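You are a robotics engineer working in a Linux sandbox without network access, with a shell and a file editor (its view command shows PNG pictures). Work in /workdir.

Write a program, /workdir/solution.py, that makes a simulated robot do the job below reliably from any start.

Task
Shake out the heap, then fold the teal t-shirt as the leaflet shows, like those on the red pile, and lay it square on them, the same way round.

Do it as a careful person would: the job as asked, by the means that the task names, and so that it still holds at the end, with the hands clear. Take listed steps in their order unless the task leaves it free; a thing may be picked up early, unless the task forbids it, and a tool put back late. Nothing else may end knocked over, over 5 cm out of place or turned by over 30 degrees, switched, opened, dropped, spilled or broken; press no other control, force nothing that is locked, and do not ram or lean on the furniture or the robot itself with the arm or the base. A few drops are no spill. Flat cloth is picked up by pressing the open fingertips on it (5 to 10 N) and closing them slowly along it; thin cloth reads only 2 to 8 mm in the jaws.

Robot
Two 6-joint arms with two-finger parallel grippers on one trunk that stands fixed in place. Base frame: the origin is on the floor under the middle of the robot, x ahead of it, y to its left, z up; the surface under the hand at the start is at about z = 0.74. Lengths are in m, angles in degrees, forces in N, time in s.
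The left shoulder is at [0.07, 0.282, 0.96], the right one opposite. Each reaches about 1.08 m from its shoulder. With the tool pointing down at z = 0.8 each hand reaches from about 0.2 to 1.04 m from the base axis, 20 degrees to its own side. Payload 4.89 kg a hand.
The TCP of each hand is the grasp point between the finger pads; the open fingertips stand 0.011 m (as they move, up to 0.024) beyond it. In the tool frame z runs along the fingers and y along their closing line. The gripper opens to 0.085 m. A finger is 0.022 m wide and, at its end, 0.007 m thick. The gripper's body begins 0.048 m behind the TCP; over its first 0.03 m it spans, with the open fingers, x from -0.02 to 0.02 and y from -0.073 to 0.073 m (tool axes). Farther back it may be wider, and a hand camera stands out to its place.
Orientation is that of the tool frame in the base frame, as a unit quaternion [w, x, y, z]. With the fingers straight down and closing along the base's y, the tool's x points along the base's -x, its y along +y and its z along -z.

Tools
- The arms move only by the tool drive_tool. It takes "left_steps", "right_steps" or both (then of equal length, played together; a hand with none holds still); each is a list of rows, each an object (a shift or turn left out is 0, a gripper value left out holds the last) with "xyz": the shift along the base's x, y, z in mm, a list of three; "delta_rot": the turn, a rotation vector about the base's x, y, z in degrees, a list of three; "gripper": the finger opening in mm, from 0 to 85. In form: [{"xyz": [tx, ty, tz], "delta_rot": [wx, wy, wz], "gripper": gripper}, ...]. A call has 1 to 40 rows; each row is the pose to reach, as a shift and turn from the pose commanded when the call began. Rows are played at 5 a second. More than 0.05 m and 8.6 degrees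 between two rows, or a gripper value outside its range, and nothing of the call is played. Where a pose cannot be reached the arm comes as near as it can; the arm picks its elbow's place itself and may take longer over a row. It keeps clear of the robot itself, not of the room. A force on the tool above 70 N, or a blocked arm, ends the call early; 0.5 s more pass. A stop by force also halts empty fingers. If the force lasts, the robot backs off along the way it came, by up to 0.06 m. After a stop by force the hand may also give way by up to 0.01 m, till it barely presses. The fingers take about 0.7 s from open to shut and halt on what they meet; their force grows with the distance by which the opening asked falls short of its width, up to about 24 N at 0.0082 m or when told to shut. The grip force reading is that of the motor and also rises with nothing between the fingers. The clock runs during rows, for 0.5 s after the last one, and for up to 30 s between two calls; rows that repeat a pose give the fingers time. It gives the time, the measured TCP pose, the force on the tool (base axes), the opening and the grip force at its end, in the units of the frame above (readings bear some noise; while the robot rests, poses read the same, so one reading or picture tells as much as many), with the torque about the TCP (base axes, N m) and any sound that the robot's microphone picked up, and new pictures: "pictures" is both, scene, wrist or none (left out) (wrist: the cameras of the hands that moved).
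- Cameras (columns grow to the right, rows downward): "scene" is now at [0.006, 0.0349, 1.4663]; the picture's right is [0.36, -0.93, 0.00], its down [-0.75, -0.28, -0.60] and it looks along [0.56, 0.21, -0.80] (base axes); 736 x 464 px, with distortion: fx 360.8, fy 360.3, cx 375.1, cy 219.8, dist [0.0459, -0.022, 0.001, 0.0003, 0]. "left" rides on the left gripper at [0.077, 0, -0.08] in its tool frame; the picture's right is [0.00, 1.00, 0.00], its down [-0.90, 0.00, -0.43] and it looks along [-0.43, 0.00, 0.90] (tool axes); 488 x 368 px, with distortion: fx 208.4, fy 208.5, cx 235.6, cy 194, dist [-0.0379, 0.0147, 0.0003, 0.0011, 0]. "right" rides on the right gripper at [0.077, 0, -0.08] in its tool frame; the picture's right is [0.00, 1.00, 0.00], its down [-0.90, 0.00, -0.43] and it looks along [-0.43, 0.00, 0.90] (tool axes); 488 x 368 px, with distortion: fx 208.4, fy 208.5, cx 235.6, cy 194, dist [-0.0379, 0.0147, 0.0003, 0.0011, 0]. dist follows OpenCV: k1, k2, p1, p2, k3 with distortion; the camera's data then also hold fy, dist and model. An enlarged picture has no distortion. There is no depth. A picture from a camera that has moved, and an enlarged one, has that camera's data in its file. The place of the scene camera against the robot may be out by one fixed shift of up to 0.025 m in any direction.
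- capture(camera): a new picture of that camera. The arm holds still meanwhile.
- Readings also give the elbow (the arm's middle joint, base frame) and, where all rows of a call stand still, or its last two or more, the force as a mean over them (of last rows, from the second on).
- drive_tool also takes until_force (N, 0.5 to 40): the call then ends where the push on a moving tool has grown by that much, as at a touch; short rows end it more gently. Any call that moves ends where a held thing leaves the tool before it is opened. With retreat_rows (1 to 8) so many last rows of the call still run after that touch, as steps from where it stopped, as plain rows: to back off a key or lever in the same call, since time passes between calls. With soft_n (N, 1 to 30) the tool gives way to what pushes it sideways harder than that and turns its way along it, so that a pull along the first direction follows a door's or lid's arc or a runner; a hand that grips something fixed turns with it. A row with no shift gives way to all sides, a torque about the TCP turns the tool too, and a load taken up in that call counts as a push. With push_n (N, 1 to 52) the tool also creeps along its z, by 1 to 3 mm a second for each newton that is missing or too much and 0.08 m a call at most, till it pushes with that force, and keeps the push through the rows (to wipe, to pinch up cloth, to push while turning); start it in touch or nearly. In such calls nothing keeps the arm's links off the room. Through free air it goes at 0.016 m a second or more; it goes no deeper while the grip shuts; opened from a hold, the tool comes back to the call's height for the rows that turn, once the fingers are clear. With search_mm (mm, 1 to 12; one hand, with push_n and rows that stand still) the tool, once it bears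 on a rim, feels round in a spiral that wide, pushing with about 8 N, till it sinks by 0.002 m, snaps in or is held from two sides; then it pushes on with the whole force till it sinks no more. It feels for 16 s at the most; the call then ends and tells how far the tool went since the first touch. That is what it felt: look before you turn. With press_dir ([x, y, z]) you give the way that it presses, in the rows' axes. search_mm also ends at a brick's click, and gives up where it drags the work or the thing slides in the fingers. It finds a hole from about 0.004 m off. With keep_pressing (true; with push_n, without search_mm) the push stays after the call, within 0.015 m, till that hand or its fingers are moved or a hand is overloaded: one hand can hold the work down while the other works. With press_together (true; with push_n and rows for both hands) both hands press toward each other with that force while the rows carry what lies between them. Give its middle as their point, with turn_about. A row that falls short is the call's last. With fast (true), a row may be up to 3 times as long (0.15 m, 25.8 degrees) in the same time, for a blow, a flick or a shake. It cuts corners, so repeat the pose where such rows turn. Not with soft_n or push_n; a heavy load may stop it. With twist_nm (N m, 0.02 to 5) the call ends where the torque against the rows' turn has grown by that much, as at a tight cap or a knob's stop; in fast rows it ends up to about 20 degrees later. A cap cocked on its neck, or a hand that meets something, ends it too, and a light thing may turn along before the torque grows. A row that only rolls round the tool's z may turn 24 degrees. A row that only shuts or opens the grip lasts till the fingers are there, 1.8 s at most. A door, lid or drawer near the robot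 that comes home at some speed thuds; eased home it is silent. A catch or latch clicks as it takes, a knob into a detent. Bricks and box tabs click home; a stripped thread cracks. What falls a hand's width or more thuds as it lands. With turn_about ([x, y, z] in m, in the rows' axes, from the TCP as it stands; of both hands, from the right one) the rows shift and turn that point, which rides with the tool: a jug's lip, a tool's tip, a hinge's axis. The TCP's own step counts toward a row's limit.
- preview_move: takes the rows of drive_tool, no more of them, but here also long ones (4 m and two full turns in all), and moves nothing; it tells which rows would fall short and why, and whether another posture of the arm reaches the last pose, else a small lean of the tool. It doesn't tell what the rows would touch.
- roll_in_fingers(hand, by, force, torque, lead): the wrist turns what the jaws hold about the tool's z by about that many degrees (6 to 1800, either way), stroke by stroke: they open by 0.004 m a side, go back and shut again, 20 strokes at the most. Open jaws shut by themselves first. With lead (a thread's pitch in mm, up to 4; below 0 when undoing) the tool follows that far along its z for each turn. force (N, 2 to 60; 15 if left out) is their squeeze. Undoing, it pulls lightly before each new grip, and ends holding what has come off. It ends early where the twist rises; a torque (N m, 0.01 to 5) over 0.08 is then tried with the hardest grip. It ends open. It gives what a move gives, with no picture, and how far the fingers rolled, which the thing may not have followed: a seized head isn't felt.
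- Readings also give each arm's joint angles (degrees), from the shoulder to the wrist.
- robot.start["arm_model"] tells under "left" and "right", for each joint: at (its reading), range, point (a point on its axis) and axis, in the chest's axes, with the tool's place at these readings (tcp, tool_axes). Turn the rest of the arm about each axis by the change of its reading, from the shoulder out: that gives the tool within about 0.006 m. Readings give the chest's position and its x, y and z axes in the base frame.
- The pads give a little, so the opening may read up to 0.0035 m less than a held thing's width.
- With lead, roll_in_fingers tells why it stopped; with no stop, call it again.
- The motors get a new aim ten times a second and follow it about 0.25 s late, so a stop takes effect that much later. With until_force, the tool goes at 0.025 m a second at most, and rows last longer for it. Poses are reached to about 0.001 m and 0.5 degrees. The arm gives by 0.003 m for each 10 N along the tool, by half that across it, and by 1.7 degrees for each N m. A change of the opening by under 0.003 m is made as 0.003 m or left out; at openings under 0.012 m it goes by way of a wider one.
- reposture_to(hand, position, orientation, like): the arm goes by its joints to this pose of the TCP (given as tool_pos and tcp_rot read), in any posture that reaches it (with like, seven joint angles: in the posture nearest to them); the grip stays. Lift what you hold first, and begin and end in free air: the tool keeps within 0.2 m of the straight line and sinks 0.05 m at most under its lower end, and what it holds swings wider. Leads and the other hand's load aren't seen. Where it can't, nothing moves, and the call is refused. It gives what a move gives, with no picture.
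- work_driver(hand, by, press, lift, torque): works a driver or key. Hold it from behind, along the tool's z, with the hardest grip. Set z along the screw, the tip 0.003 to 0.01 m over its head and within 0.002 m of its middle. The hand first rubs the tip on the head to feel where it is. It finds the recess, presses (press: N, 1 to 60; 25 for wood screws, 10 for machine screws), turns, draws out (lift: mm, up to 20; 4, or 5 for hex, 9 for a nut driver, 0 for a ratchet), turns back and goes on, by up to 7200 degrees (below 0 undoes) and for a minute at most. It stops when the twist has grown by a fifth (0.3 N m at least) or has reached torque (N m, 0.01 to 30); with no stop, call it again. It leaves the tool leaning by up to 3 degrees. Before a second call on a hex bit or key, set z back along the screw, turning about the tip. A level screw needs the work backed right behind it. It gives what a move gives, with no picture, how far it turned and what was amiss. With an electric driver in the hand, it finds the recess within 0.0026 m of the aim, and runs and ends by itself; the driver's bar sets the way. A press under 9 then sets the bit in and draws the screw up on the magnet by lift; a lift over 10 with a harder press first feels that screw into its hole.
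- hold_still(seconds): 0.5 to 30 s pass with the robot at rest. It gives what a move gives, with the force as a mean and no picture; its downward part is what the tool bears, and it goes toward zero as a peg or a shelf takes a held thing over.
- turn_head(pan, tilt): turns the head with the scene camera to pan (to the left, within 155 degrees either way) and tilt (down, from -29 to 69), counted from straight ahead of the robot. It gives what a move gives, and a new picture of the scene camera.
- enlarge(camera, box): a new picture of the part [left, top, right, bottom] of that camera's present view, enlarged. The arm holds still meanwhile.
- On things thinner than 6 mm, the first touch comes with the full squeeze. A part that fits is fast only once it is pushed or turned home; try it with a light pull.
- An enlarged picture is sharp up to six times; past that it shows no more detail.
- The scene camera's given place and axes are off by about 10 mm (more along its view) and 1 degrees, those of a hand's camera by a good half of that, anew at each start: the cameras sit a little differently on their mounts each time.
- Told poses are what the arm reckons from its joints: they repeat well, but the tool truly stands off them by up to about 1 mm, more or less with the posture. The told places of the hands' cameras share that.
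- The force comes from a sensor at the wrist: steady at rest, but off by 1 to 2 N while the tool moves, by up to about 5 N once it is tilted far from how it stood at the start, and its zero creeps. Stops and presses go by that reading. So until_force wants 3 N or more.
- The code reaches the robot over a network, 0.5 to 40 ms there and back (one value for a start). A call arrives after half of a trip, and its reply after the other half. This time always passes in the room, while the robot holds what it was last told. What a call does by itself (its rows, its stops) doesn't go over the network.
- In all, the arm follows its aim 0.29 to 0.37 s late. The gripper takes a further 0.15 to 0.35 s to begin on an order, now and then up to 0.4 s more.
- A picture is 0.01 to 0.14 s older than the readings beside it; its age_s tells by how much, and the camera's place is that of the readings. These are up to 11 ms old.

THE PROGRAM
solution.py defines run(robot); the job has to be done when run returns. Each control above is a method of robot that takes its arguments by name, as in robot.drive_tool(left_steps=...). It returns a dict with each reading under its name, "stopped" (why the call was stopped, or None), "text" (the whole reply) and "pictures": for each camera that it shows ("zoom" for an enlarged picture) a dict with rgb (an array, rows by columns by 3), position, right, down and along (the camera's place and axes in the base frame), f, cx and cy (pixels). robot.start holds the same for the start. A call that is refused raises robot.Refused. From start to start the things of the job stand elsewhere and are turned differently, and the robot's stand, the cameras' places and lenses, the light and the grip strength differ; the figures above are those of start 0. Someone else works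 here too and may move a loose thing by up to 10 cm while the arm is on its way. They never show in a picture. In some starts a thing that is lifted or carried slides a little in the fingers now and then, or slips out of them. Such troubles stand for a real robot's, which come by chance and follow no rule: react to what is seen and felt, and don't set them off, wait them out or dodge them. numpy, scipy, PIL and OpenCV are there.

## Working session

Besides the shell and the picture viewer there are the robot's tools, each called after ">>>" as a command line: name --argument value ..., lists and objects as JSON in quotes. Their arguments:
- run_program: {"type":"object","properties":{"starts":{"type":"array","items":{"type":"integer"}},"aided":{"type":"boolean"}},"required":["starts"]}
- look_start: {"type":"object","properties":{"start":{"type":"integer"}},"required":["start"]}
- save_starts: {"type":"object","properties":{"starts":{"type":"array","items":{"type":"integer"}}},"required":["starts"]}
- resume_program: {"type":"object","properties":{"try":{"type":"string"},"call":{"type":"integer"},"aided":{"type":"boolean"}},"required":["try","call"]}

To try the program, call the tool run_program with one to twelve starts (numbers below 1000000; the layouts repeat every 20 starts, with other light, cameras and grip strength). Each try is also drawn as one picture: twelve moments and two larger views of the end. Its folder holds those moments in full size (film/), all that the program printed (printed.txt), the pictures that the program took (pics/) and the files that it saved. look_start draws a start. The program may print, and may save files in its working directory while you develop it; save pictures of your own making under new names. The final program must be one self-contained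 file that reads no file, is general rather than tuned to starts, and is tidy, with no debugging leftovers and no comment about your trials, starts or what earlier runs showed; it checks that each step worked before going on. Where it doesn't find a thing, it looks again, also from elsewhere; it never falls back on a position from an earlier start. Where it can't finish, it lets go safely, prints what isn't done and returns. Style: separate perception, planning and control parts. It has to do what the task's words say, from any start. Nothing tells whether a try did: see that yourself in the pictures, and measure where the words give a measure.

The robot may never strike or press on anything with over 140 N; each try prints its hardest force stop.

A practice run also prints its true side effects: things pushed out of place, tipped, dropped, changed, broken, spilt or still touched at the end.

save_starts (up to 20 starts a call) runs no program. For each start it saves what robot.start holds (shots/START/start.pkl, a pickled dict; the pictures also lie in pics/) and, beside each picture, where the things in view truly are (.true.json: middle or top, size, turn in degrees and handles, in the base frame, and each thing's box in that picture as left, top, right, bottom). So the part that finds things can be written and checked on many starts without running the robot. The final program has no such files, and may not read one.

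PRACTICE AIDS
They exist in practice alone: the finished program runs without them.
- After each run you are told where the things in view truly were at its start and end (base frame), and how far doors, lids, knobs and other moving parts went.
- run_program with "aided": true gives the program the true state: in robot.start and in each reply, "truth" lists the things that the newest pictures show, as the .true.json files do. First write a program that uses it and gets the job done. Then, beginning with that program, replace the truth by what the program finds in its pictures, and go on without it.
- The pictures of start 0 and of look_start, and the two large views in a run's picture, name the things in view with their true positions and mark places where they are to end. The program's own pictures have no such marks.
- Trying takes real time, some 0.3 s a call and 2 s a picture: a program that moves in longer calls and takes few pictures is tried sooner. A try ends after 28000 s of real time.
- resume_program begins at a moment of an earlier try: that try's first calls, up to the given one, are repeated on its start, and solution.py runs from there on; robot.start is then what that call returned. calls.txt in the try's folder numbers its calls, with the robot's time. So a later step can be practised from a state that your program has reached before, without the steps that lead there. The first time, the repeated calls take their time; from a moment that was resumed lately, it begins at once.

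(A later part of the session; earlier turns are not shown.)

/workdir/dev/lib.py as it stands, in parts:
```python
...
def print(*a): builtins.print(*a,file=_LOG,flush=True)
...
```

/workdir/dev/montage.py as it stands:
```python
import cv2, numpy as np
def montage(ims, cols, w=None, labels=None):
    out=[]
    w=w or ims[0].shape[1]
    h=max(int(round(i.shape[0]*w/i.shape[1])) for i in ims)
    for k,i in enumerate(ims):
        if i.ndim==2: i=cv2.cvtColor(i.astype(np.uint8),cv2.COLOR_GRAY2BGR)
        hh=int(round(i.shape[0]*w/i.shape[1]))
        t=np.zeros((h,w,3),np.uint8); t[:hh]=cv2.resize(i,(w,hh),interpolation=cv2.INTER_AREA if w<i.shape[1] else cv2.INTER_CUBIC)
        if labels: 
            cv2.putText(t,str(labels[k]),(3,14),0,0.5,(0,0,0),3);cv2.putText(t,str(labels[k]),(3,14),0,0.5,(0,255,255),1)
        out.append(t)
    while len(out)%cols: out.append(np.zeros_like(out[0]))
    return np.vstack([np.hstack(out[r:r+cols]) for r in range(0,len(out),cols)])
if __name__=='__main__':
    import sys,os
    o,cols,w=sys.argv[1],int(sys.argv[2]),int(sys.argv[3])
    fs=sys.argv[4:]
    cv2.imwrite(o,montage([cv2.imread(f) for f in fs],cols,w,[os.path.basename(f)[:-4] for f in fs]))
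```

```bash
cd /workdir; for f in dev/build.sh dev/hook.py dev/wrap.py dev/var.py dev/dry.py dev/sheet.py dev/all.py dev/rep.py dev/ed.py; do echo "### $f"; cat $f; done; ls runs | tail -30; df -h . | tail -1
```

```text
### dev/build.sh
cd /workdir; cat src/[a-z]_*.py dev/hook.py dev/wrap.py dev/var.py > solution.py; python -m py_compile solution.py
### dev/hook.py

# ---- development only: logging
import time as _time, builtins as _b
_LOG=open('log.txt','w'); _T0=_time.time()
def log(*a):
    np.set_printoptions(precision=3,suppress=True,linewidth=200)
    _b.print(*a,file=_LOG,flush=True)
class Spy:
    def __init__(s,r): s._r=r; s.start=r.start; s.Refused=r.Refused; s.truth=r.start.get('truth'); s.n=0; s.t=0; s.cap=1e9
    def __getattr__(s,name):
        f=getattr(s._r,name)
        def call(**kw):
            if s.t>s.cap: raise TimeUp()
            r=f(**kw); s.n+=1; s.t=r.get('time_s',s.t)
            if r.get('truth'): s.truth=r['truth']
            if 'left_tool_pos' in r:
                extra=[x[:230] for x in r['text'].split('\n') if not x.startswith(('left_','right_','chest','head','time_s','left joints','right joints'))]
                log(f"  #{s.n} {name[:5]} t={r['time_s']} r={_time.time()-_T0:.0f}",*[f"{h[0]}{np.round(r[h+'_tool_pos'],3).tolist()} F{r[h+'_ft_force']} o{r[h+'_opening']*1000:.1f} g{r[h+'_grip_force']}" for h in HANDS if h+'_steps' in kw],*(['>>']+extra if extra else []))
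            elif name=='preview_move': log(f'  #{s.n} preview',r['text'][:400].replace('\n',' | '))
            else:
                t=s.teal() if r.get('truth') else None
                log(f'  #{s.n} {name}',*([ 'TRUE',t['own_corners'],t['neck'],'top',t['top_z'],'open',t['lies_open'],'box',t['corners']] if t else []))
            return r
        return call
    def teal(s):
        for t in s.truth or []:
            if t['name'].startswith('teal'): return t
def layout(robot):
    L={(598,325):0,(552,99):1,(652,221):2,(608,203):3,(617,401):4,(693,371):5,(608,176):6,(550,109):7,(667,254):8,(650,169):9,(560,287):10,(610,412):11,(647,336):12,(642,334):13,(590,388):14,(520,313):15,(541,282):16,(655,368):17,(517,215):18,(592,251):19}
    p=np.array(robot.start['left_tool_pos'][:2])*1000
    return L[min(L,key=lambda k:np.linalg.norm(p-k))]
_NS=[0]
def snap(tag,view,centre=None,half=0.3,z=0.745,marks=(),lines=()):
    _NS[0]+=1
    if centre is None: im=view.rgb[...,::-1].copy()
    else:
        res=2*half/480; X,Y=np.meshgrid(centre[0]+half-np.arange(480)*res,centre[1]+half-np.arange(480)*res,indexing='ij')
        uv=view.project(np.stack([X,Y,np.full_like(X,z)],-1)).astype(np.float32)
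        im=cv2.remap(view.rgb,uv[...,0],uv[...,1],cv2.INTER_CUBIC)[...,::-1].copy()
        px=lambda p:np.round((np.array(centre[:2])+half-np.asarray(p)[...,:2])[...,::-1]/res).astype(np.int32)
        for m in marks: cv2.circle(im,tuple(int(v) for v in px(m)),3,(0,0,255),1)
        for l in lines: cv2.polylines(im,[px(l)],True,(255,0,255),1)
    cv2.imwrite(f's{_NS[0]:02d}_{tag}.jpg',im,[cv2.IMWRITE_JPEG_QUALITY,93])
### dev/wrap.py

# ---- development only: tracing
class TimeUp(BaseException): pass
def _trace(cls,name,before=None,after=None):
    f=getattr(cls,name)
    def g(self,*a,**k):
        log('>',name,*[x for x in a if isinstance(x,(int,float,str))])
        if before: before(self,*a,**k)
        try: r=f(self,*a,**k)
        except Trouble as e: log('!!',name,e); raise
        if after: after(self,r,*a,**k)
        return r
    setattr(cls,name,g)
_STAGE=['heap']
def _stage(n): return lambda *a,**k:_STAGE.__setitem__(0,n)
def _looked(s,o,*a,**k):
    small=_STAGE[0] in('packet','twist'); snap(_STAGE[0],s.view,middle_of(o),0.16 if small else 0.33,0.75 if small else 0.743); log('  area %.3f'%area_of(o),middle_of(o),'print %.3f'%print_share(s.view))
_trace(Job,'look',after=_looked)
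_trace(Job,'survey',after=lambda s,r:log('  cal',s.eyes.error*1000,s.scene.table,'pile left',s.scene.pile[:,1].max(),'leaflet left',s.scene.leaflet[:,1].max(initial=-1),'ridge',s.scene.leaflet_face[11]))
for n,t in(('find_two_ends','trail'),('lay_by_corners','spread'),('lay_by_hem','flat'),('fold_side','side'),('draw_right','slid'),('fold_hem','packet'),('swing_round','twist'),('let_go','heap')): _trace(Job,n,before=_stage(t))
_trace(Job,'step')
_fp=fit_pattern
def fit_pattern(o,f,a):
    r=_fp(o,f,a); log('  fit',f,'misfit %.4f sleeves %.3f'%(r.misfit,r.sleeve_misfit),r.frame.origin,round(r.frame.angle,1)); return r
_trace(Job,'as_packet',after=lambda s,b,o:log('  ',fit_box(o,s.heading),'beyond %.3f'%fit_box(o,s.heading).beyond(o),bool(b)))
_trace(Job,'hang',after=lambda s,r,x,depth,*a:(log('  span',r),snap('curtain',s.eyes.around([over((x,spread_line(s.scene)+d),h) for d in(-.3,.3) for h in(0,depth+.12)]))))
_trace(Job,'scoop_up',after=lambda s,r,b:(log('  ',r),snap('held',s.eyes.around([over(c,0.02) for c in replace(b,length=.3,width=.34).corners()]))))
_trace(Job,'measure',after=lambda s,r,spot,mask,h:(snap('end' if mask is teal_mask else 'pile',s.view,spot,0.16,TABLE_Z+h),log('  ',[fit_box(o,collar_heading(o)) for o in r],print_share(s.view))))
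def _pile_view(s,tag,h=0.06):
    v=s.eyes.around([over(c,z) for c in replace(s.pile,length=.27,width=.24).corners() for z in(0.03,h)]); snap(tag,v); t=s.arms.robot.teal()
    if t: log('  ONPILE',tag,'box',(s.pile.frame.local(np.array(t['corners']))*1000).round().tolist(),'neck',(s.pile.frame.local(np.array(t['neck']))*1000).round(),'hem',(s.pile.frame.local(np.array(t['own_corners'][:2]))*1000).round().tolist(),'top',t['top_z'])
def _lay_down(s,hold):
    W=hold.lay(s.pile); s.arms.move({h:w[:2] for h,w in W.items()},0.13); _pile_view(s,'touch',0.2); s.arms.move({h:w[2:] for h,w in W.items()},0.13); _pile_view(s,'laid')
Job.lay_down=_lay_down
_trace(Job,'slip_out',after=lambda s,r:_pile_view(s,'slipped'))
_trace(Job,'inspect',before=lambda s,p:(_pile_view(s,'endhead'),log('  PILE',p)))
_tp=Job.turn_onto_pile
def _once(s,p):
    try: _tp(s,p)
    except Spoiled as e:
        log('!! turn',e)
        if ONCE: raise TimeUp()
        raise
Job.turn_onto_pile=_once
_run=run
def run(robot):
    robot=Spy(robot); k=layout(robot); V=dict(COMMON,**VAR.get(k,{})); log(k,V); robot.cap=V.pop('cap',1e9); globals().update(V)
    try: _run(robot)
    except TimeUp: log('TIME UP')
    except Exception:
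        import traceback; log(traceback.format_exc())
    log('END')
### dev/var.py
COMMON=dict(ONCE=True,cap=195)
VAR={3:dict(LAY_PATH=[(0.04,-0.015,185,75),(0.065,-0.035,180,78)],RELEASE_OPENING=25,SCOOP_DEPTH=0.008),
 13:dict(LAY_PATH=[(0.035,-0.005,165,75),(0.075,-0.03,168,78)],RELEASE_OPENING=12,SMOOTHING_HEIGHT=0.016),
 8:dict(LAY_PATH=[(0.045,-0.02,205,75),(0.075,-0.04,190,78)],RELEASE_OPENING=15,SCOOP_LEAN=62.0,SCOOP_OPENING=0.036,SCOOP_DEPTH=0.012),
 5:dict(LAY_PATH=[(-0.005,0.015,90,70),(0.035,-0.012,100,72)],RELEASE_OPENING=9,SMOOTHING_HEIGHT=0.024),
 12:dict(LAY_PATH=[(0.0,0.01,120,70),(0.045,-0.02,130,72)],RELEASE_OPENING=18,SCOOP_DEPTH=0.004,SMOOTHING=[(0.085,0.045),(0.05,0.02),(-0.01,0.02)]),
 16:dict(LAY_PATH=[(0.005,-0.005,170,75),(0.05,-0.035,170,78)],RELEASE_OPENING=13,SCOOP_LEAN=62.0,SCOOP_OPENING=0.042,SCOOP_DEPTH=0.006,SMOOTHING_HEIGHT=0.014),
 14:dict(LAY_PATH=[(-0.025,-0.035,150,75),(0.04,-0.04,155,78)],RELEASE_OPENING=12,SCOOP_OPENING=0.034,SCOOP_DEPTH=0.014),
 19:dict(LAY_PATH=[(0.015,0.0,150,75),(0.055,-0.03,155,78)],RELEASE_OPENING=25,SCOOP_DEPTH=0.01,SMOOTHING=[(0.06,0.02)],SMOOTHING_HEIGHT=0.017)}
### dev/dry.py
# kinematic dry run of the planning and control code with made-up outlines
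import sys,glob,pickle; sys.path.insert(0,'dev')
exec(''.join(open(f).read() for f in sorted(glob.glob('src/[a-z]_*.py'))))
from vis import load
class Fake:
    class Refused(Exception): pass
    def __init__(s):
        s.start={}; s.t=0
        for h in HANDS: s.start.update({h+'_tool_pos':REST[h].tcp,h+'_tcp_rot':[0,0,1,0],h+'_opening':0.085})
        s.start['stopped']=None; s.r=dict(s.start); s.pic=load(sorted(glob.glob('runs/008_start3/pics/*scene*.png'))[-1])
    def drive_tool(s,fast=False,**k):
        r=dict(s.r)
        for h in HANDS:
            rows=k.get(h+'_steps')
            if not rows: continue
            assert 1<=len(rows)<=40
            w,x,y,z=r[h+'_tcp_rot']; R=Rotation.from_quat([x,y,z,w]); P=np.array(r[h+'_tool_pos']); lp,lr=np.zeros(3),Rotation.identity(); st=[]
            for row in rows:
                p,q=np.array(row['xyz'])/1000,Rotation.from_rotvec(row['delta_rot'],degrees=True); m=3 if fast else 1
                assert np.linalg.norm(p-lp)<0.05*m and np.degrees((q*lr.inv()).magnitude())<8.6*m,(p-lp,fast)
                lp,lr=p,q; st.append(stretch(h,Pose(P+p+(q*R).apply([0,0,TIP]),q*R)))
                if 'gripper' in row: r[h+'_opening']=max(0.003,row['gripper']/1000)
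            if max(st)>0.815 or min(st)<0.14: print('  reach',h,round(min(st),3),round(max(st),3),(P+p).round(2),[f.name for f in __import__('traceback').extract_stack()][-6:-2])
            x,y,z,w=(q*R).as_quat(); r[h+'_tcp_rot']=[w,x,y,z]; r[h+'_tool_pos']=P+p; n=len(rows)
        s.t+=n*0.2+0.5; s.r=r; return r
    def capture(s,camera): return {'pictures':{camera:s.pic}}
    def enlarge(s,**k): return {'pictures':{'zoom':s.pic}}
def poly(F,folded=()): return resample(F.world(np.array(list(pattern(folded).values()))))
exec(open('dev/var.py').read())
_wr=within_reach
def within_reach(h,p,o):
    r=_wr(h,p,o); a=np.degrees((r.rot*p.rot.inv()).magnitude())
    if a>1 and clearance(h,p,o)<ARM_CLEARANCE: print('    leant',h,round(a),p.tip.round(2),'gap %.3f'%clearance(h,p,o),[f.name for f in __import__('traceback').extract_stack()][-7:-3])
    return r
for near,left,pc,pa,lc,la,flip in((0.204,0.6,(0.41,-0.237),-18,(0.731,-0.302),9,0),(0.204,0.6,(0.41,-0.237),-18,(0.731,-0.302),9,1),(0.28,0.62,(0.48,-0.23),30,(0.818,-0.356),-4,1),(0.2,0.42,(0.4,-0.54),6,(0.783,-0.426),5,0),(0.3,0.45,(0.56,-0.37),30,(0.84,-0.349),-2,1),(0.2,0.45,(0.46,-0.363),3,(0.766,-0.338),-5,0),(0.2,0.45,(0.479,-0.402),-23,(0.761,-0.515),-3,0),(0.2,0.6,(0.411,-0.362),-9,(0.749,-0.272),2,1)):
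    r=Fake(); j=Job(r); j.eyes.wide=r.pic; j.view=View(r.pic); P=Box(Frame(np.array(pc),pa),.229,.189)
    j.scene=Scene(Table(near,near+.7,left),resample(Box(Frame(np.array(lc),la),.193,.42).corners(),0.01),resample(P.corners())); j.arms.obstacle=j.scene.leaflet_face
    y=spread_line(j.scene); x0=hem_line(j.scene,1 if flip else -1)+(0.025 if flip else -0.025); F=Frame(np.array([x0,y]),180*flip); print('case',near,y,F,'gap %.3f'%clearance('right',Pose(over((.722,.024),0),attitude()),j.arms.obstacle))
    heap=resample(np.array([[near+.12,.2],[near+.12,.38],[near+.33,.38],[near+.33,.2]])); tr=resample(np.array([[near+.24,.35],[near+.14,0.1],[near+.24,-.06],[near+.34,0.1]]))
    rt=1 if flip else -1; sh=folding_shift(fit_pattern(poly(F,[rt]),[rt],[F.angle]),j.scene); F2=Frame(F.origin+(0 if sh is None else sh),F.angle)
    B=Box(Frame(F2.world([.33,0]),F.angle),.225,.188); T=Box(turning_place(j.scene),.225,.188)
    diag=resample(np.array([[.36,y+.24],[.36,y-.24],[.68,y-.12],[.62,y+.12]]))
    seq=[heap,tr,tr,diag,resample(np.array([[.68,y+.166],[.68,y-.166],[.45,y-.166],[.36,y-.25],[.36,y+.25],[.45,y+.166]])),poly(F),poly(F,[rt])]+([poly(F2,[rt])] if sh is not None else [])+[poly(F2,[1,-1]),resample(B.corners())]+([] if is_placed(B,j.scene) else [resample(T.corners())])+[resample(T.corners())]
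    def look(height=0,hands=HANDS): j.arms.rest(hands); return seq.pop(0)
    def measure(spot,mask,h):
        for yaw in(-80,100): pose=viewing_pose(spot,yaw); j.arms.move({"right": [replace(pose, rot=attitude(10)), pose] if yaw > 0 else pose}, 0.6)
        return [resample(P.corners())]*2
    j.look=look; j.measure=measure; j.survey=lambda:None; collar_heading=lambda o:pa; find_hem_corner=lambda v,o:None
    shares=[0.0 if flip else 0.02,0,0.1]; print_share=lambda v:shares.pop(0)
    while not j.done: j.step()
    print('done',r.t,len(seq))
### dev/sheet.py
import sys,glob,cv2,numpy as np,os
sys.path.insert(0,'dev'); from montage import montage
# usage: sheet.py run width starts tags   (tag or tag:k for the k-th of that tag, -1 last)
run,w,starts,tags=sys.argv[1],int(sys.argv[2]),sys.argv[3].split(','),sys.argv[4].split(',')
ims=[];lab=[]
for s in starts:
    for t in tags:
        name,_,k=t.partition(':'); fs=sorted(glob.glob(f'runs/{run}_start{s}/s*_{name}.jpg'))
        try: im=cv2.imread(fs[int(k or -1)])
        except IndexError: im=np.zeros((10,10,3),np.uint8)
        h=max(im.shape[:2]); sq=np.zeros((h,h,3),np.uint8); sq[:im.shape[0],:im.shape[1]]=im
        ims.append(sq); lab.append(f'{s} {t}')
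cols=int(sys.argv[5]) if len(sys.argv)>5 else len(tags)
if os.path.exists('v/a.png'): os.remove('v/a.png')
cv2.imwrite('v/a.png',montage(ims,cols,w,lab))
### dev/all.py
import sys,glob,cv2,numpy as np,os
sys.path.insert(0,'dev'); from montage import montage
# usage: all.py run width starts cols [skip tags]
run,w,starts,cols=sys.argv[1],int(sys.argv[2]),sys.argv[3].split(','),int(sys.argv[4]); skip=sys.argv[5].split(',') if len(sys.argv)>5 else []
ims=[];lab=[]
for s in starts:
    for f in sorted(glob.glob(f'runs/{run}_start{s}/s[0-9]*_*.jpg')):
        t=os.path.basename(f)[1:-4]
        if t.split('_')[1] in skip: continue
        im=cv2.imread(f); h=max(im.shape[:2]); sq=np.zeros((h,h,3),np.uint8); sq[:im.shape[0],:im.shape[1]]=im
        ims.append(sq); lab.append(f'{s} {t}')
    while len(ims)%cols: ims.append(np.zeros((10,10,3),np.uint8)); lab.append('')
cv2.imwrite('v/a.png',montage(ims,cols,w,lab))
### dev/rep.py
import sys,re,ast,glob,numpy as np
run=sys.argv[1]
for s in sys.argv[2].split(','):
    L=open(f'runs/{run}_start{s}/log.txt').read().split('\n'); out=[]; last=None; stage=''
    for l in L:
        m=re.search(r'TRUE (\[\[.*?\]\]) (\[.*?\]) top (\S+) open (\S+) box (.*)',l)
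        if m: last=(np.array(ast.literal_eval(m[1])),np.array(ast.literal_eval(m[2])),float(m[3]),float(m[4]),np.array(ast.literal_eval(m[5])))
        if l.startswith('> '): stage=l[2:]
        def T():
            b=last[4][:,:2]; d=np.linalg.norm(b-np.roll(b,1,0),axis=1); d=sorted([(d[0]+d[2])/2,(d[1]+d[3])/2])
            return 'true %.3fx%.3f top %.3f'%(d[1],d[0],last[2])
        f=[float(x) for x in re.findall(r'(?:length|width)=np.float64\(([^)]*)\)',l)]
        if l.strip().startswith('Box('): out.append('pk %.3fx%.3f'%tuple(f)+(' '+T() if last else ''))
        if l.strip().startswith('[Box(') and len(f)==4: out.append('wr %.3fx%.3f'%((f[0]+f[2])/2,(f[1]+f[3])/2)+(' '+T() if last and last[2]>0.79 else ''))
        if l.startswith('!!'): out.append(l[:90])
    print(s,L[0][:150]); print('   ',' | '.join(out))
### dev/ed.py
class F:
    def __init__(s,n):
        import glob; s.p=glob.glob(f'/workdir/src/{n}_*.py')[0] if len(n)==1 else n; s.s=open(s.p).read()
    def sub(s,a,b):
        assert s.s.count(a)==1,(s.s.count(a),a); s.s=s.s.replace(a,b); return s
    def between(s,a,b,new):
        i=s.s.index(a); j=s.s.index(b,i) if b else len(s.s); s.s=s.s[:i]+new+s.s[j:]; return s
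    def __enter__(s): return s
    def __exit__(s,e,*a):
        if not e: open(s.p,'w').write(s.s)
008_start3
008_start5
008_start6
008_start7
009_start0
009_start10
009_start11
009_start12
009_start13
009_start16
009_start2
009_start3
009_start4
009_start5
009_start7
009_start9
010_start5
011_start10
012_start0
012_start11
012_start12
012_start13
012_start14
012_start16
012_start19
012_start2
012_start3
012_start5
012_start7
012_start8
/dev/vda        252G  2.5G   79G   4% /
```

```bash
cd /workdir; for s in 0 7 2; do echo "== $s"; grep -v "hardest press\|stops so far" runs/012_start$s/log.txt | grep -n "cal \|lay_by_hem\|!!\|let_go" ; done; grep -n "hardest\|force" runs/012_start7/printed.txt | head; ls runs/012_start7 | head -50
```

```text
== 0
18:  cal [-10.816  -4.311 -23.917   3.458   4.79    7.882] Table(near=np.float64(0.25200000000000017), far=np.float64(0.9480000000000007), left=np.float64(0.6000000000000014), width=1.2) pile left -0.10583459551208421 leaflet left -0.1403282027162961 ridge [ 0.883 -0.161  1.005]
141:> lay_by_hem
155:!! lay_by_hem a hand did not get where it had to go
156:!! step a hand did not get where it had to go
157:> let_go
== 7
18:  cal [ 8.074 14.808 -0.173 -5.001 -5.85  28.133] Table(near=np.float64(0.2960000000000002), far=np.float64(0.9960000000000008), left=np.float64(0.4480000000000013), width=1.2) pile left -0.27713887451550745 leaflet left -0.3039999999999994 ridge [ 0.82  -0.321  1.005]
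72:> lay_by_hem
86:!! lay_by_hem a hand did not get where it had to go
87:!! step a hand did not get where it had to go
88:> let_go
114:> lay_by_hem
== 2
18:  cal [ 10.857 -19.177  -4.8   -19.866   5.803   3.657] Table(near=np.float64(0.20400000000000013), far=np.float64(0.8960000000000007), left=np.float64(0.5520000000000014), width=1.2) pile left -0.22673790409714786 leaflet left -0.18399999999999928 ridge [ 0.784 -0.2    1.005]
72:> lay_by_hem
96:> lay_by_hem
110:!! lay_by_hem a hand did not get where it had to go
111:!! step a hand did not get where it had to go
112:> let_go
calls.txt
film
film.png
log.txt
pics
printed.txt
s01_heap.jpg
s02_trail.jpg
s03_trail.jpg
s04_curtain.jpg
s05_spread.jpg
s06_curtain.jpg
s07_heap.jpg
s08_trail.jpg
s09_trail.jpg
s10_curtain.jpg
s11_spread.jpg
s12_curtain.jpg
solution.py
```

```bash
cd /workdir; python dev/sheet.py 012 300 3,14,12,19,13 touch,laid,slipped,endhead,end
```

```text
(no output)
```

View /workdir/v/a.png

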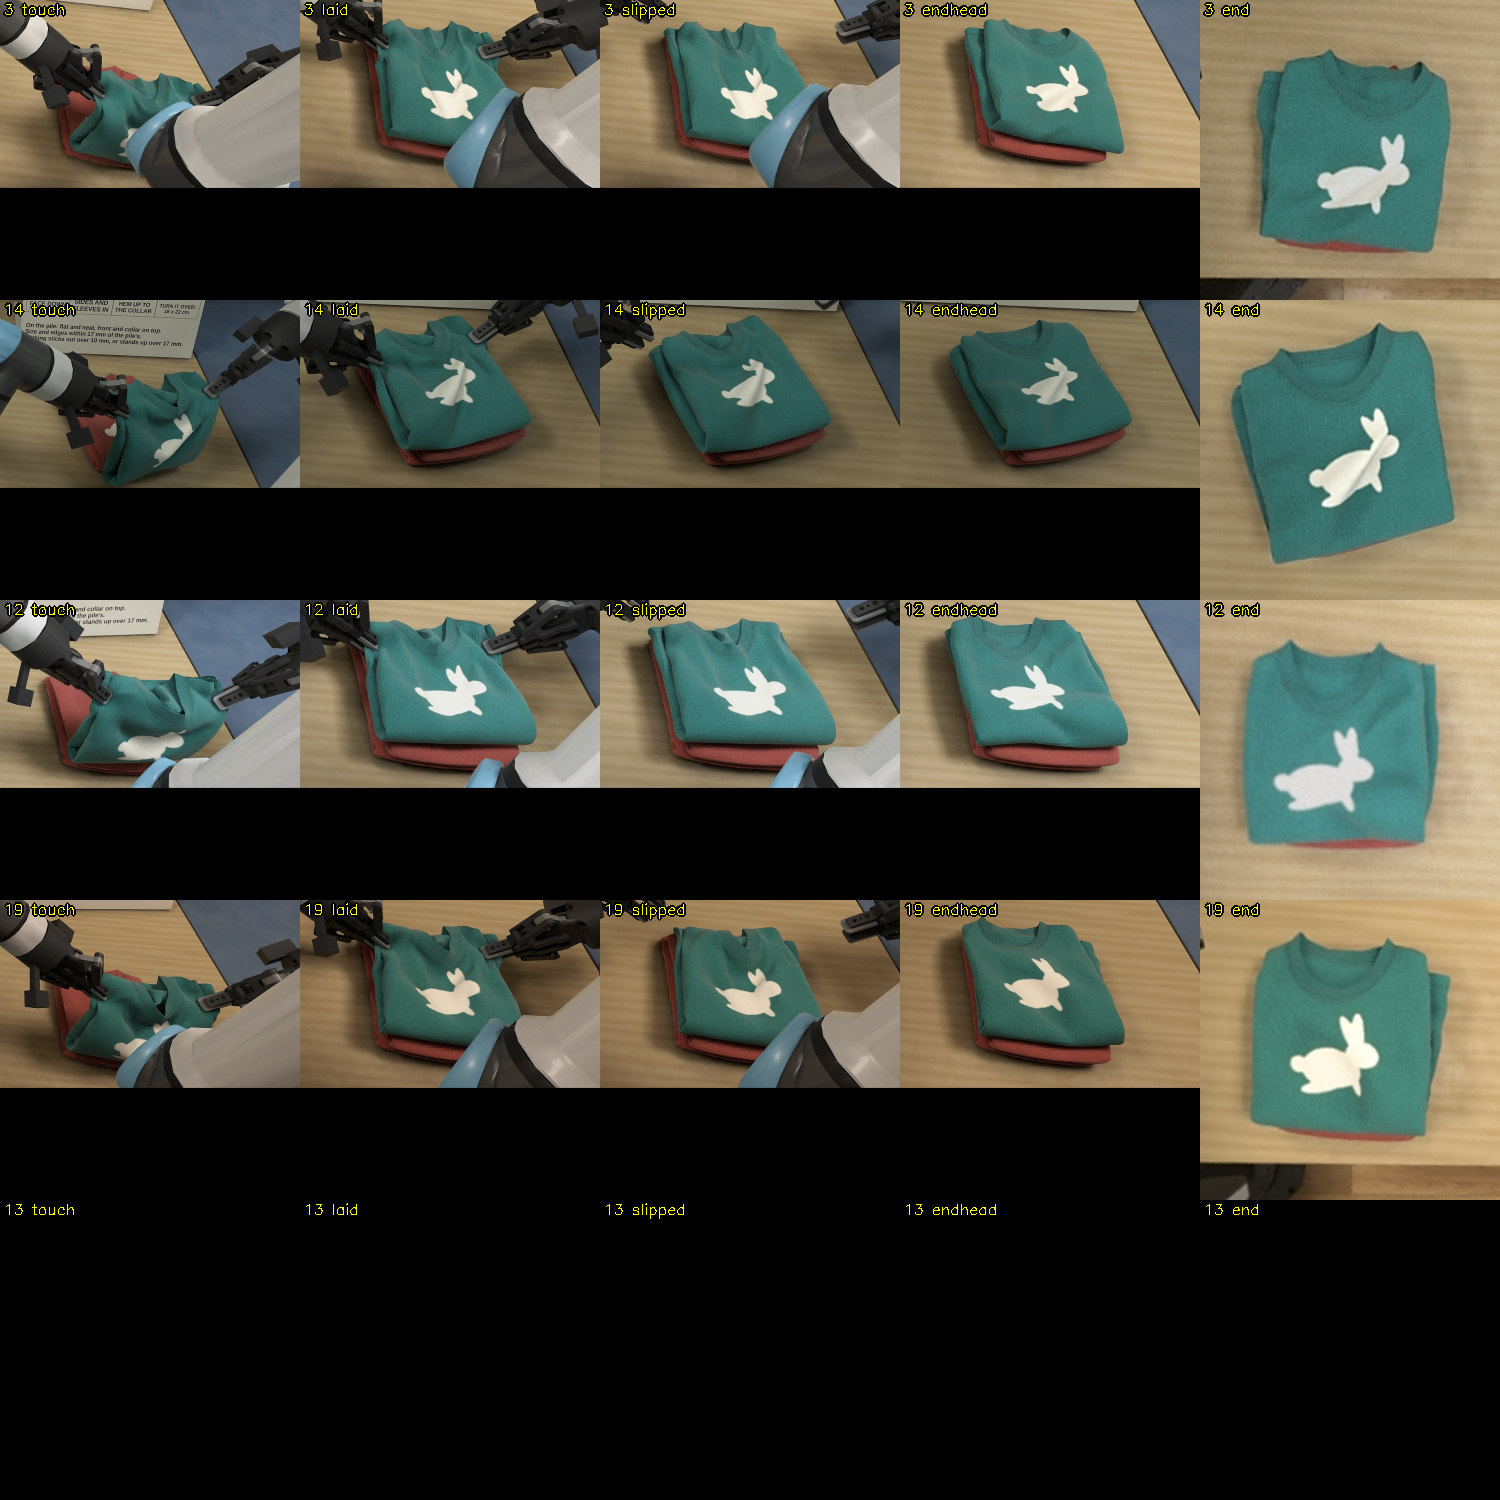

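```bash
cd /workdir; for s in 0 7 2; do echo "== $s"; grep -v "hardest press\|stops so far" runs/012_start$s/log.txt | awk '/> lay_by_hem/{c++} {a[NR]=$0} /!! lay_by_hem/{e=NR} END{for(i=e-9;i<=e+10;i++) print substr(a[i],1,330)}'; cat runs/012_start$s/printed.txt | tail -5; done
```

```text
== 0
  #106 drive t=174.3 r=2694 l[0.591, 0.359, 0.844] F[-0.4, -0.3, -0.2] o2.7 g6.5 r[0.631, 0.082, 0.843] F[-1.0, -0.3, 0.2] o2.4 g23.5
  #107 drive t=176.7 r=2725 l[0.509, 0.304, 1.262] F[0.3, 0.0, 0.3] o2.7 g6.6 r[0.509, 0.053, 1.261] F[-0.6, -0.6, -0.8] o2.4 g23.9
  #108 drive t=178.1 r=2741 l[0.51, 0.324, 1.262] F[0.5, -0.5, 0.2] o2.7 g6.1 r[0.509, 0.033, 1.262] F[-0.7, 1.0, -0.7] o2.4 g23.5
  #109 drive t=179.0 r=2746 l[0.51, 0.316, 1.262] F[0.3, -0.6, 0.0] o2.7 g6.1 r[0.509, 0.041, 1.262] F[-0.4, 0.1, -0.8] o2.4 g23.4
  #110 drive t=181.4 r=2762 l[0.51, 0.316, 1.262] F[-0.3, -0.2, -0.3] o2.7 g6.2 r[0.51, 0.041, 1.262] F[-0.6, -0.2, -0.9] o2.4 g23.9
  span 0.2748064946757646
  #111 enlarge TRUE [[0.51, 0.019, 1.237], [0.519, 0.318, 1.235], [0.548, 0.347, 0.909], [0.527, 0.022, 0.898]] [0.518, 0.182, 0.832] top 1.25 open 0.13 box [[0.48, 0.35, 0.897], [0.481, -0.005, 0.898], [0.537, 0.016, 0.962], [0.556, 0.348, 0.921]]
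  #112 enlarge TRUE [[0.51, 0.019, 1.237], [0.519, 0.318, 1.235], [0.549, 0.349, 0.909], [0.529, 0.021, 0.898]] [0.517, 0.182, 0.832] top 1.25 open 0.13 box [[0.481, 0.35, 0.897], [0.482, -0.005, 0.898], [0.537, 0.013, 0.962], [0.557, 0.35, 0.921]]
  #113 drive t=185.0 r=2789 l[0.67, 0.316, 1.108] F[0.6, 0.0, -0.1] o2.7 g6.7 r[0.67, 0.042, 1.107] F[-0.4, -0.4, -0.8] o2.4 g23.7
!! lay_by_hem a hand did not get where it had to go
!! step a hand did not get where it had to go
> let_go
> step
> look 0.003
  #118 capture TRUE [[0.869, -0.043, 0.742], [0.902, 0.252, 0.742], [0.813, 0.351, 0.749], [0.789, 0.013, 0.741]] [0.801, 0.158, 0.741] top 0.805 open 0.35 box [[0.735, -0.007, 0.748], [0.889, -0.042, 0.743], [0.911, 0.265, 0.756], [0.801, 0.343, 0.755]]
  #119 enlarge TRUE [[0.869, -0.043, 0.742], [0.902, 0.252, 0.742], [0.813, 0.351, 0.749], [0.789, 0.013, 0.741]] [0.801, 0.158, 0.741] top 0.805 open 0.35 box [[0.735, -0.007, 0.748], [0.889, -0.042, 0.743], [0.911, 0.265, 0.756], [0.801, 0.343, 0.755]]
  area 0.055 [0.832 0.16 ] print 0.000
  fit [] misfit 0.1577 sleeves 0.124 [1.034 0.086] 164.7
TIME UP
END
== 7
  #56 drive t=84.7 r=1235 l[0.535, -0.017, 0.844] F[-0.4, 0.1, 0.0] o4.0 g12.2 r[0.365, -0.156, 0.846] F[1.0, 0.1, -0.6] o3.3 g38.5
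  #57 drive t=86.9 r=1298 l[0.55, 0.149, 1.263] F[-0.3, 0.4, -0.2] o4.0 g11.5 r[0.55, -0.049, 1.262] F[0.3, 0.4, -1.0] o3.3 g38.6
  #58 drive t=89.0 r=1352 l[0.551, 0.177, 1.263] F[-0.2, -2.1, 0.2] o4.0 g11.0 r[0.55, -0.076, 1.262] F[-0.2, 2.1, -0.3] o3.3 g39.1 >> stopped in row 8 (left hand): the force on the tool changed by as much as was asked; the commanded pose now lies on the row's line, as far along as the tool got
  #59 drive t=89.8 r=1365 l[0.551, 0.17, 1.262] F[-0.3, 0.5, 0.1] o4.0 g11.0 r[0.551, -0.069, 1.262] F[0.6, 0.5, 0.0] o3.3 g38.9
  #60 drive t=92.1 r=1406 l[0.551, 0.17, 1.262] F[0.6, -0.7, 0.0] o4.0 g10.8 r[0.551, -0.069, 1.262] F[0.3, 0.7, 0.2] o3.3 g38.2
  span 0.23886883340409854
  #61 enlarge TRUE [[0.555, 0.171, 1.235], [0.558, -0.106, 1.237], [0.565, 0.175, 1.229], [0.515, 0.234, 0.914]] [0.582, 0.197, 0.998] top 1.253 open 0.13 box [[0.508, 0.241, 0.925], [0.549, -0.1, 1.241], [0.565, -0.101, 1.244], [0.582, 0.223, 1.049]]
  #62 enlarge TRUE [[0.556, 0.171, 1.235], [0.558, -0.106, 1.237], [0.565, 0.175, 1.229], [0.514, 0.231, 0.914]] [0.584, 0.195, 0.998] top 1.253 open 0.13 box [[0.506, 0.238, 0.925], [0.549, -0.1, 1.241], [0.565, -0.101, 1.244], [0.587, 0.22, 1.049]]
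  #63 drive t=95.6 r=1454 l[0.711, 0.169, 1.107] F[0.5, -0.5, 0.2] o4.0 g12.0 r[0.711, -0.069, 1.108] F[0.1, 1.2, -0.7] o3.3 g38.5
!! lay_by_hem a hand did not get where it had to go
!! step a hand did not get where it had to go
> let_go
> step
> look 0.003
  #69 capture TRUE [[0.575, 0.165, 0.793], [0.615, -0.076, 0.742], [0.574, 0.171, 0.794], [0.509, 0.236, 0.758]] [0.576, 0.184, 0.747] top 0.813 open 0.22 box [[0.502, 0.23, 0.757], [0.593, -0.081, 0.742], [0.627, -0.073, 0.741], [0.556, 0.227, 0.747]]
  #70 enlarge TRUE [[0.575, 0.165, 0.793], [0.615, -0.076, 0.742], [0.574, 0.171, 0.794], [0.509, 0.236, 0.758]] [0.576, 0.184, 0.747] top 0.813 open 0.22 box [[0.502, 0.23, 0.757], [0.593, -0.081, 0.742], [0.627, -0.073, 0.741], [0.556, 0.227, 0.747]]
  area 0.036 [0.554 0.076] print 0.001
  fit [] misfit 0.1745 sleeves 0.162 [0.796 0.083] -179.5
> find_two_ends
> look
== 2
  #73 drive t=114.6 r=1553 l[0.703, 0.206, 0.843] F[-0.6, 0.0, -0.5] o4.4 g6.5 r[0.705, -0.075, 0.841] F[-1.2, 0.4, -0.2] o3.2 g6.8
  #74 drive t=117.8 r=1586 l[0.511, 0.191, 1.262] F[-0.2, 0.5, -0.2] o4.4 g6.8 r[0.51, -0.06, 1.263] F[-0.7, 0.0, 0.5] o3.2 g7.1
  #75 drive t=120.1 r=1606 l[0.511, 0.21, 1.262] F[-0.3, -1.3, 0.0] o4.4 g6.9 r[0.51, -0.079, 1.262] F[-0.2, 0.4, 0.1] o3.2 g7.2
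  #76 drive t=121.0 r=1613 l[0.51, 0.203, 1.262] F[-0.4, 0.2, -1.1] o4.4 g6.7 r[0.511, -0.072, 1.263] F[-1.1, -0.3, 0.7] o3.2 g6.6
  #77 drive t=123.0 r=1633 l[0.51, 0.203, 1.262] F[-1.1, 1.1, 0.0] o4.4 g7.2 r[0.51, -0.072, 1.263] F[-0.1, 0.3, 0.4] o3.2 g6.1
  span 0.2743368938750652
  #78 enlarge TRUE [[0.52, 0.224, 1.235], [0.527, -0.08, 1.234], [0.518, -0.105, 0.912], [0.53, 0.215, 0.912]] [0.497, 0.065, 0.85] top 1.253 open 0.13 box [[0.464, -0.116, 0.91], [0.525, -0.113, 0.944], [0.529, 0.227, 0.919], [0.489, 0.25, 0.907]]
  #79 enlarge TRUE [[0.52, 0.224, 1.235], [0.527, -0.08, 1.234], [0.523, -0.107, 0.913], [0.533, 0.215, 0.913]] [0.501, 0.066, 0.849] top 1.253 open 0.12 box [[0.469, -0.115, 0.909], [0.527, -0.116, 0.946], [0.533, 0.227, 0.919], [0.492, 0.25, 0.906]]
  #80 drive t=126.4 r=1687 l[0.67, 0.203, 1.107] F[0.1, 0.4, -0.5] o4.4 g7.3 r[0.67, -0.071, 1.107] F[-0.4, -0.3, -0.2] o3.2 g6.8
!! lay_by_hem a hand did not get where it had to go
!! step a hand did not get where it had to go
> let_go
> step
> look 0.003
  #85 capture TRUE [[0.743, 0.244, 0.792], [0.739, -0.042, 0.77], [0.731, -0.095, 0.741], [0.742, 0.241, 0.744]] [0.728, 0.116, 0.742] top 0.833 open 0.21 box [[0.699, 0.282, 0.753], [0.698, -0.094, 0.752], [0.746, -0.091, 0.747], [0.75, 0.26, 0.749]]
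  #86 enlarge TRUE [[0.743, 0.244, 0.792], [0.739, -0.042, 0.77], [0.731, -0.095, 0.741], [0.742, 0.241, 0.744]] [0.728, 0.116, 0.742] top 0.833 open 0.21 box [[0.699, 0.282, 0.753], [0.698, -0.094, 0.752], [0.746, -0.091, 0.747], [0.75, 0.26, 0.749]]
  area 0.042 [0.756 0.099] print 0.000
  fit [] misfit 0.1667 sleeves 0.135 [0.965 0.102] 178.8
> find_two_ends
> look
```

```bash
cd /workdir; grep -h "" runs/012_start2/calls.txt | sed -n 80,100p | cut -c1-260; ls runs/012_start2/film runs/012_start7/film
```

```text
80 126.4 s drive_tool
81 127.8 s drive_tool
82 128.9 s drive_tool
83 130.3 s drive_tool
84 132.2 s drive_tool
85 132.2 s capture
86 132.4 s enlarge
87 134.2 s drive_tool
88 135.5 s drive_tool
89 138.8 s drive_tool
90 141.3 s drive_tool
91 144.3 s drive_tool
92 146.2 s drive_tool
93 149.8 s drive_tool
94 151.3 s drive_tool
95 152.4 s drive_tool
96 153.9 s drive_tool
97 153.9 s capture
98 154.0 s enlarge
99 155.8 s drive_tool
100 157.1 s drive_tool
runs/012_start2/film:
00_0s.png
01_11s.png
02_22s.png
03_41s.png
04_56s.png
05_75s.png
06_96s.png
07_114s.png
08_132s.png
09_154s.png
10_177s.png
11_196s.png

runs/012_start7/film:
00_0s.png
01_11s.png
02_19s.png
03_41s.png
04_56s.png
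05_73s.png
06_89s.png
07_107s.png
08_129s.png
09_148s.png
10_175s.png
11_199s.png
```

```bash
cd /workdir; for s in 0:114:117 7:64:68 2:81:84; do IFS=: read a b c <<< "$s"; echo "== $a"; for n in $(seq $b $c); do grep "^  #$n " runs/012_start$a/log.txt | cut -c1-700; done; done; python - <<'E'
import cv2,sys
sys.path.insert(0,'dev')
from montage import montage
ims=[cv2.imread(f) for f in ['runs/012_start2/film/08_132s.png','runs/012_start2/film/07_114s.png','runs/012_start0/film/10_175s.png' ] if cv2.imread(f) is not None]
cv2.imwrite('v/a.png',montage(ims,2,750,['a','b','c'][:len(ims)]))
E
```

```text
== 0
  #114 drive t=186.6 r=2802 l[0.809, 0.318, 1.204] F[-1.9, -1.0, -3.5] o2.7 g6.3 r[0.8, 0.037, 1.209] F[-0.3, 0.8, -0.3] o2.4 g23.6 >> the left wrist leant on something, up to 37 N stops so far: 1 stopped in row 6 (left hand): the arm was blocked; the commanded pose is now the measured one
  #115 drive t=187.6 r=2809 l[0.795, 0.316, 1.203] F[-2.1, -1.4, -1.1] o2.7 g6.4 r[0.788, 0.036, 1.208] F[-0.7, 0.5, -0.7] o2.4 g23.8 >> the left wrist leant on something, up to 23 N stops so far: 2 stopped in row 3 (left hand): the arm was blocked; the commanded pose is now the measured one
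  #116 drive t=189.5 r=2825 l[0.794, 0.317, 1.204] F[0.7, -0.8, -0.4] o45.6 g0.0 r[0.788, 0.037, 1.21] F[-0.5, 0.1, -0.2] o44.8 g0.2 >> the left wrist leant on something, up to 15 N stops so far: 2
  #117 drive t=192.4 r=2830 l[0.551, 0.29, 1.224] F[-0.3, -0.2, 0.6] o45.6 g0.1 r[0.549, -0.29, 1.224] F[-0.4, -0.4, -0.3] o44.8 g0.1 >> the left wrist leant on something, up to 13 N stops so far: 2
== 7
  #64 drive t=97.8 r=1481 l[0.793, 0.169, 1.198] F[0.6, -1.2, 0.0] o4.0 g11.2 r[0.802, -0.074, 1.208] F[0.7, 0.4, 0.0] o3.3 g39.1 >> the left wrist leant on something, up to 82 N hardest press of base, trunk or arm so far: 81 N stops so far: 1 stopped in row 5 (left hand): the arm was blocked; the commanded pose is now the measured one
  #65 drive t=101.8 r=1534 l[0.537, 0.172, 0.824] F[0.5, -0.3, 1.0] o4.0 g11.6 r[0.546, -0.072, 0.824] F[0.5, 0.3, 0.2] o3.3 g38.4 >> hardest press of base, trunk or arm so far: 81 N stops so far: 1
  #66 drive t=103.9 r=1559 l[0.537, 0.172, 0.824] F[0.1, 0.6, 0.7] o44.9 g0.0 r[0.546, -0.072, 0.824] F[0.6, -0.4, 0.2] o45.5 g0.0 >> hardest press of base, trunk or arm so far: 81 N stops so far: 1
  #67 drive t=105.1 r=1578 l[0.537, 0.172, 0.924] F[0.3, 0.4, -0.2] o44.9 g0.1 r[0.545, -0.072, 0.924] F[0.8, -0.1, -0.7] o45.5 g0.0 >> hardest press of base, trunk or arm so far: 81 N stops so far: 1
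  #68 drive t=107.1 r=1586 l[0.55, 0.29, 1.224] F[0.1, 0.9, -0.1] o44.9 g0.1 r[0.55, -0.29, 1.224] F[0.7, 0.3, -0.5] o45.5 g0.1 >> hardest press of base, trunk or arm so far: 81 N stops so far: 1
== 2
  #81 drive t=127.8 r=1704 l[0.759, 0.203, 1.202] F[-0.6, 0.3, -0.6] o4.4 g6.8 r[0.756, -0.073, 1.202] F[0.1, 0.0, -0.1] o3.2 g7.0 >> the left forearm leant on something, up to 104 N stops so far: 1, the hardest at 70 N stopped in row 5 (right hand): the force on the tool passed its limit at 70 N (the readings are from after the stop); the commanded pose is now the measured one
  #82 drive t=128.9 r=1716 l[0.719, 0.203, 1.203] F[0.1, 1.8, -0.6] o4.4 g7.1 r[0.717, -0.072, 1.201] F[-1.4, 0.9, 0.7] o3.2 g6.9 >> the left wrist leant on something, up to 29 N stops so far: 2, the hardest at 70 N stopped in row 3 (right hand): the arm was blocked; the commanded pose is now the measured one
  #83 drive t=130.3 r=1739 l[0.719, 0.203, 1.203] F[-0.3, 0.5, 0.8] o45.6 g0.1 r[0.717, -0.072, 1.201] F[-0.5, 0.3, 0.1] o45.2 g0.1 >> stops so far: 2, the hardest at 70 N
  #84 drive t=132.2 r=1753 l[0.55, 0.289, 1.224] F[-0.6, -1.0, -0.4] o45.6 g0.2 r[0.55, -0.29, 1.224] F[-1.6, -0.2, -0.2] o45.2 g0.1 >> stops so far: 2, the hardest at 70 N[ WARN:0@0.054] global loadsave.cpp:275 findDecoder imread_('runs/012_start0/film/10_175s.png'): can't open/read file: check file path/integrity
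```

View /workdir/v/a.png

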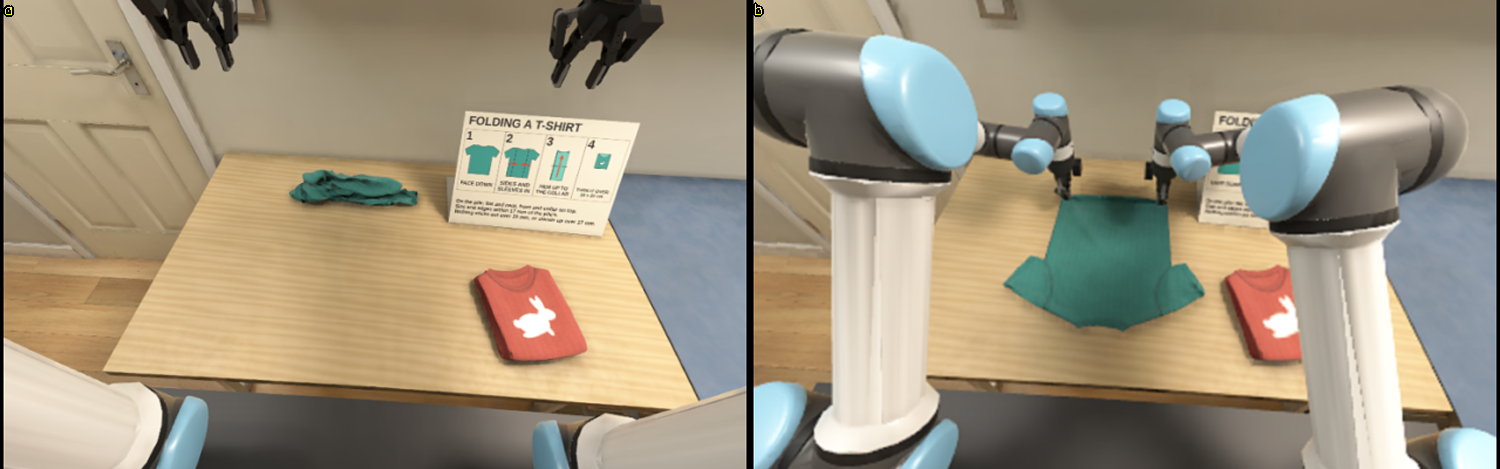

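```bash
cd /workdir; cat > solution.py <<'E'
import cv2, numpy as np, pickle
def run(robot):
    out=[]
    for pan,tilt in ((3,50),(3,15),(3,-10)):
        r=robot.turn_head(pan=pan,tilt=tilt); p=r['pictures']['scene']; out.append(p)
        cv2.imwrite(f'up{tilt}.png',p['rgb'][...,::-1])
        if r.get('truth'): print(tilt,[t['name'] for t in r['truth']])
    pickle.dump(out,open('up.pkl','wb'))
E
```

```text
(no output)
```

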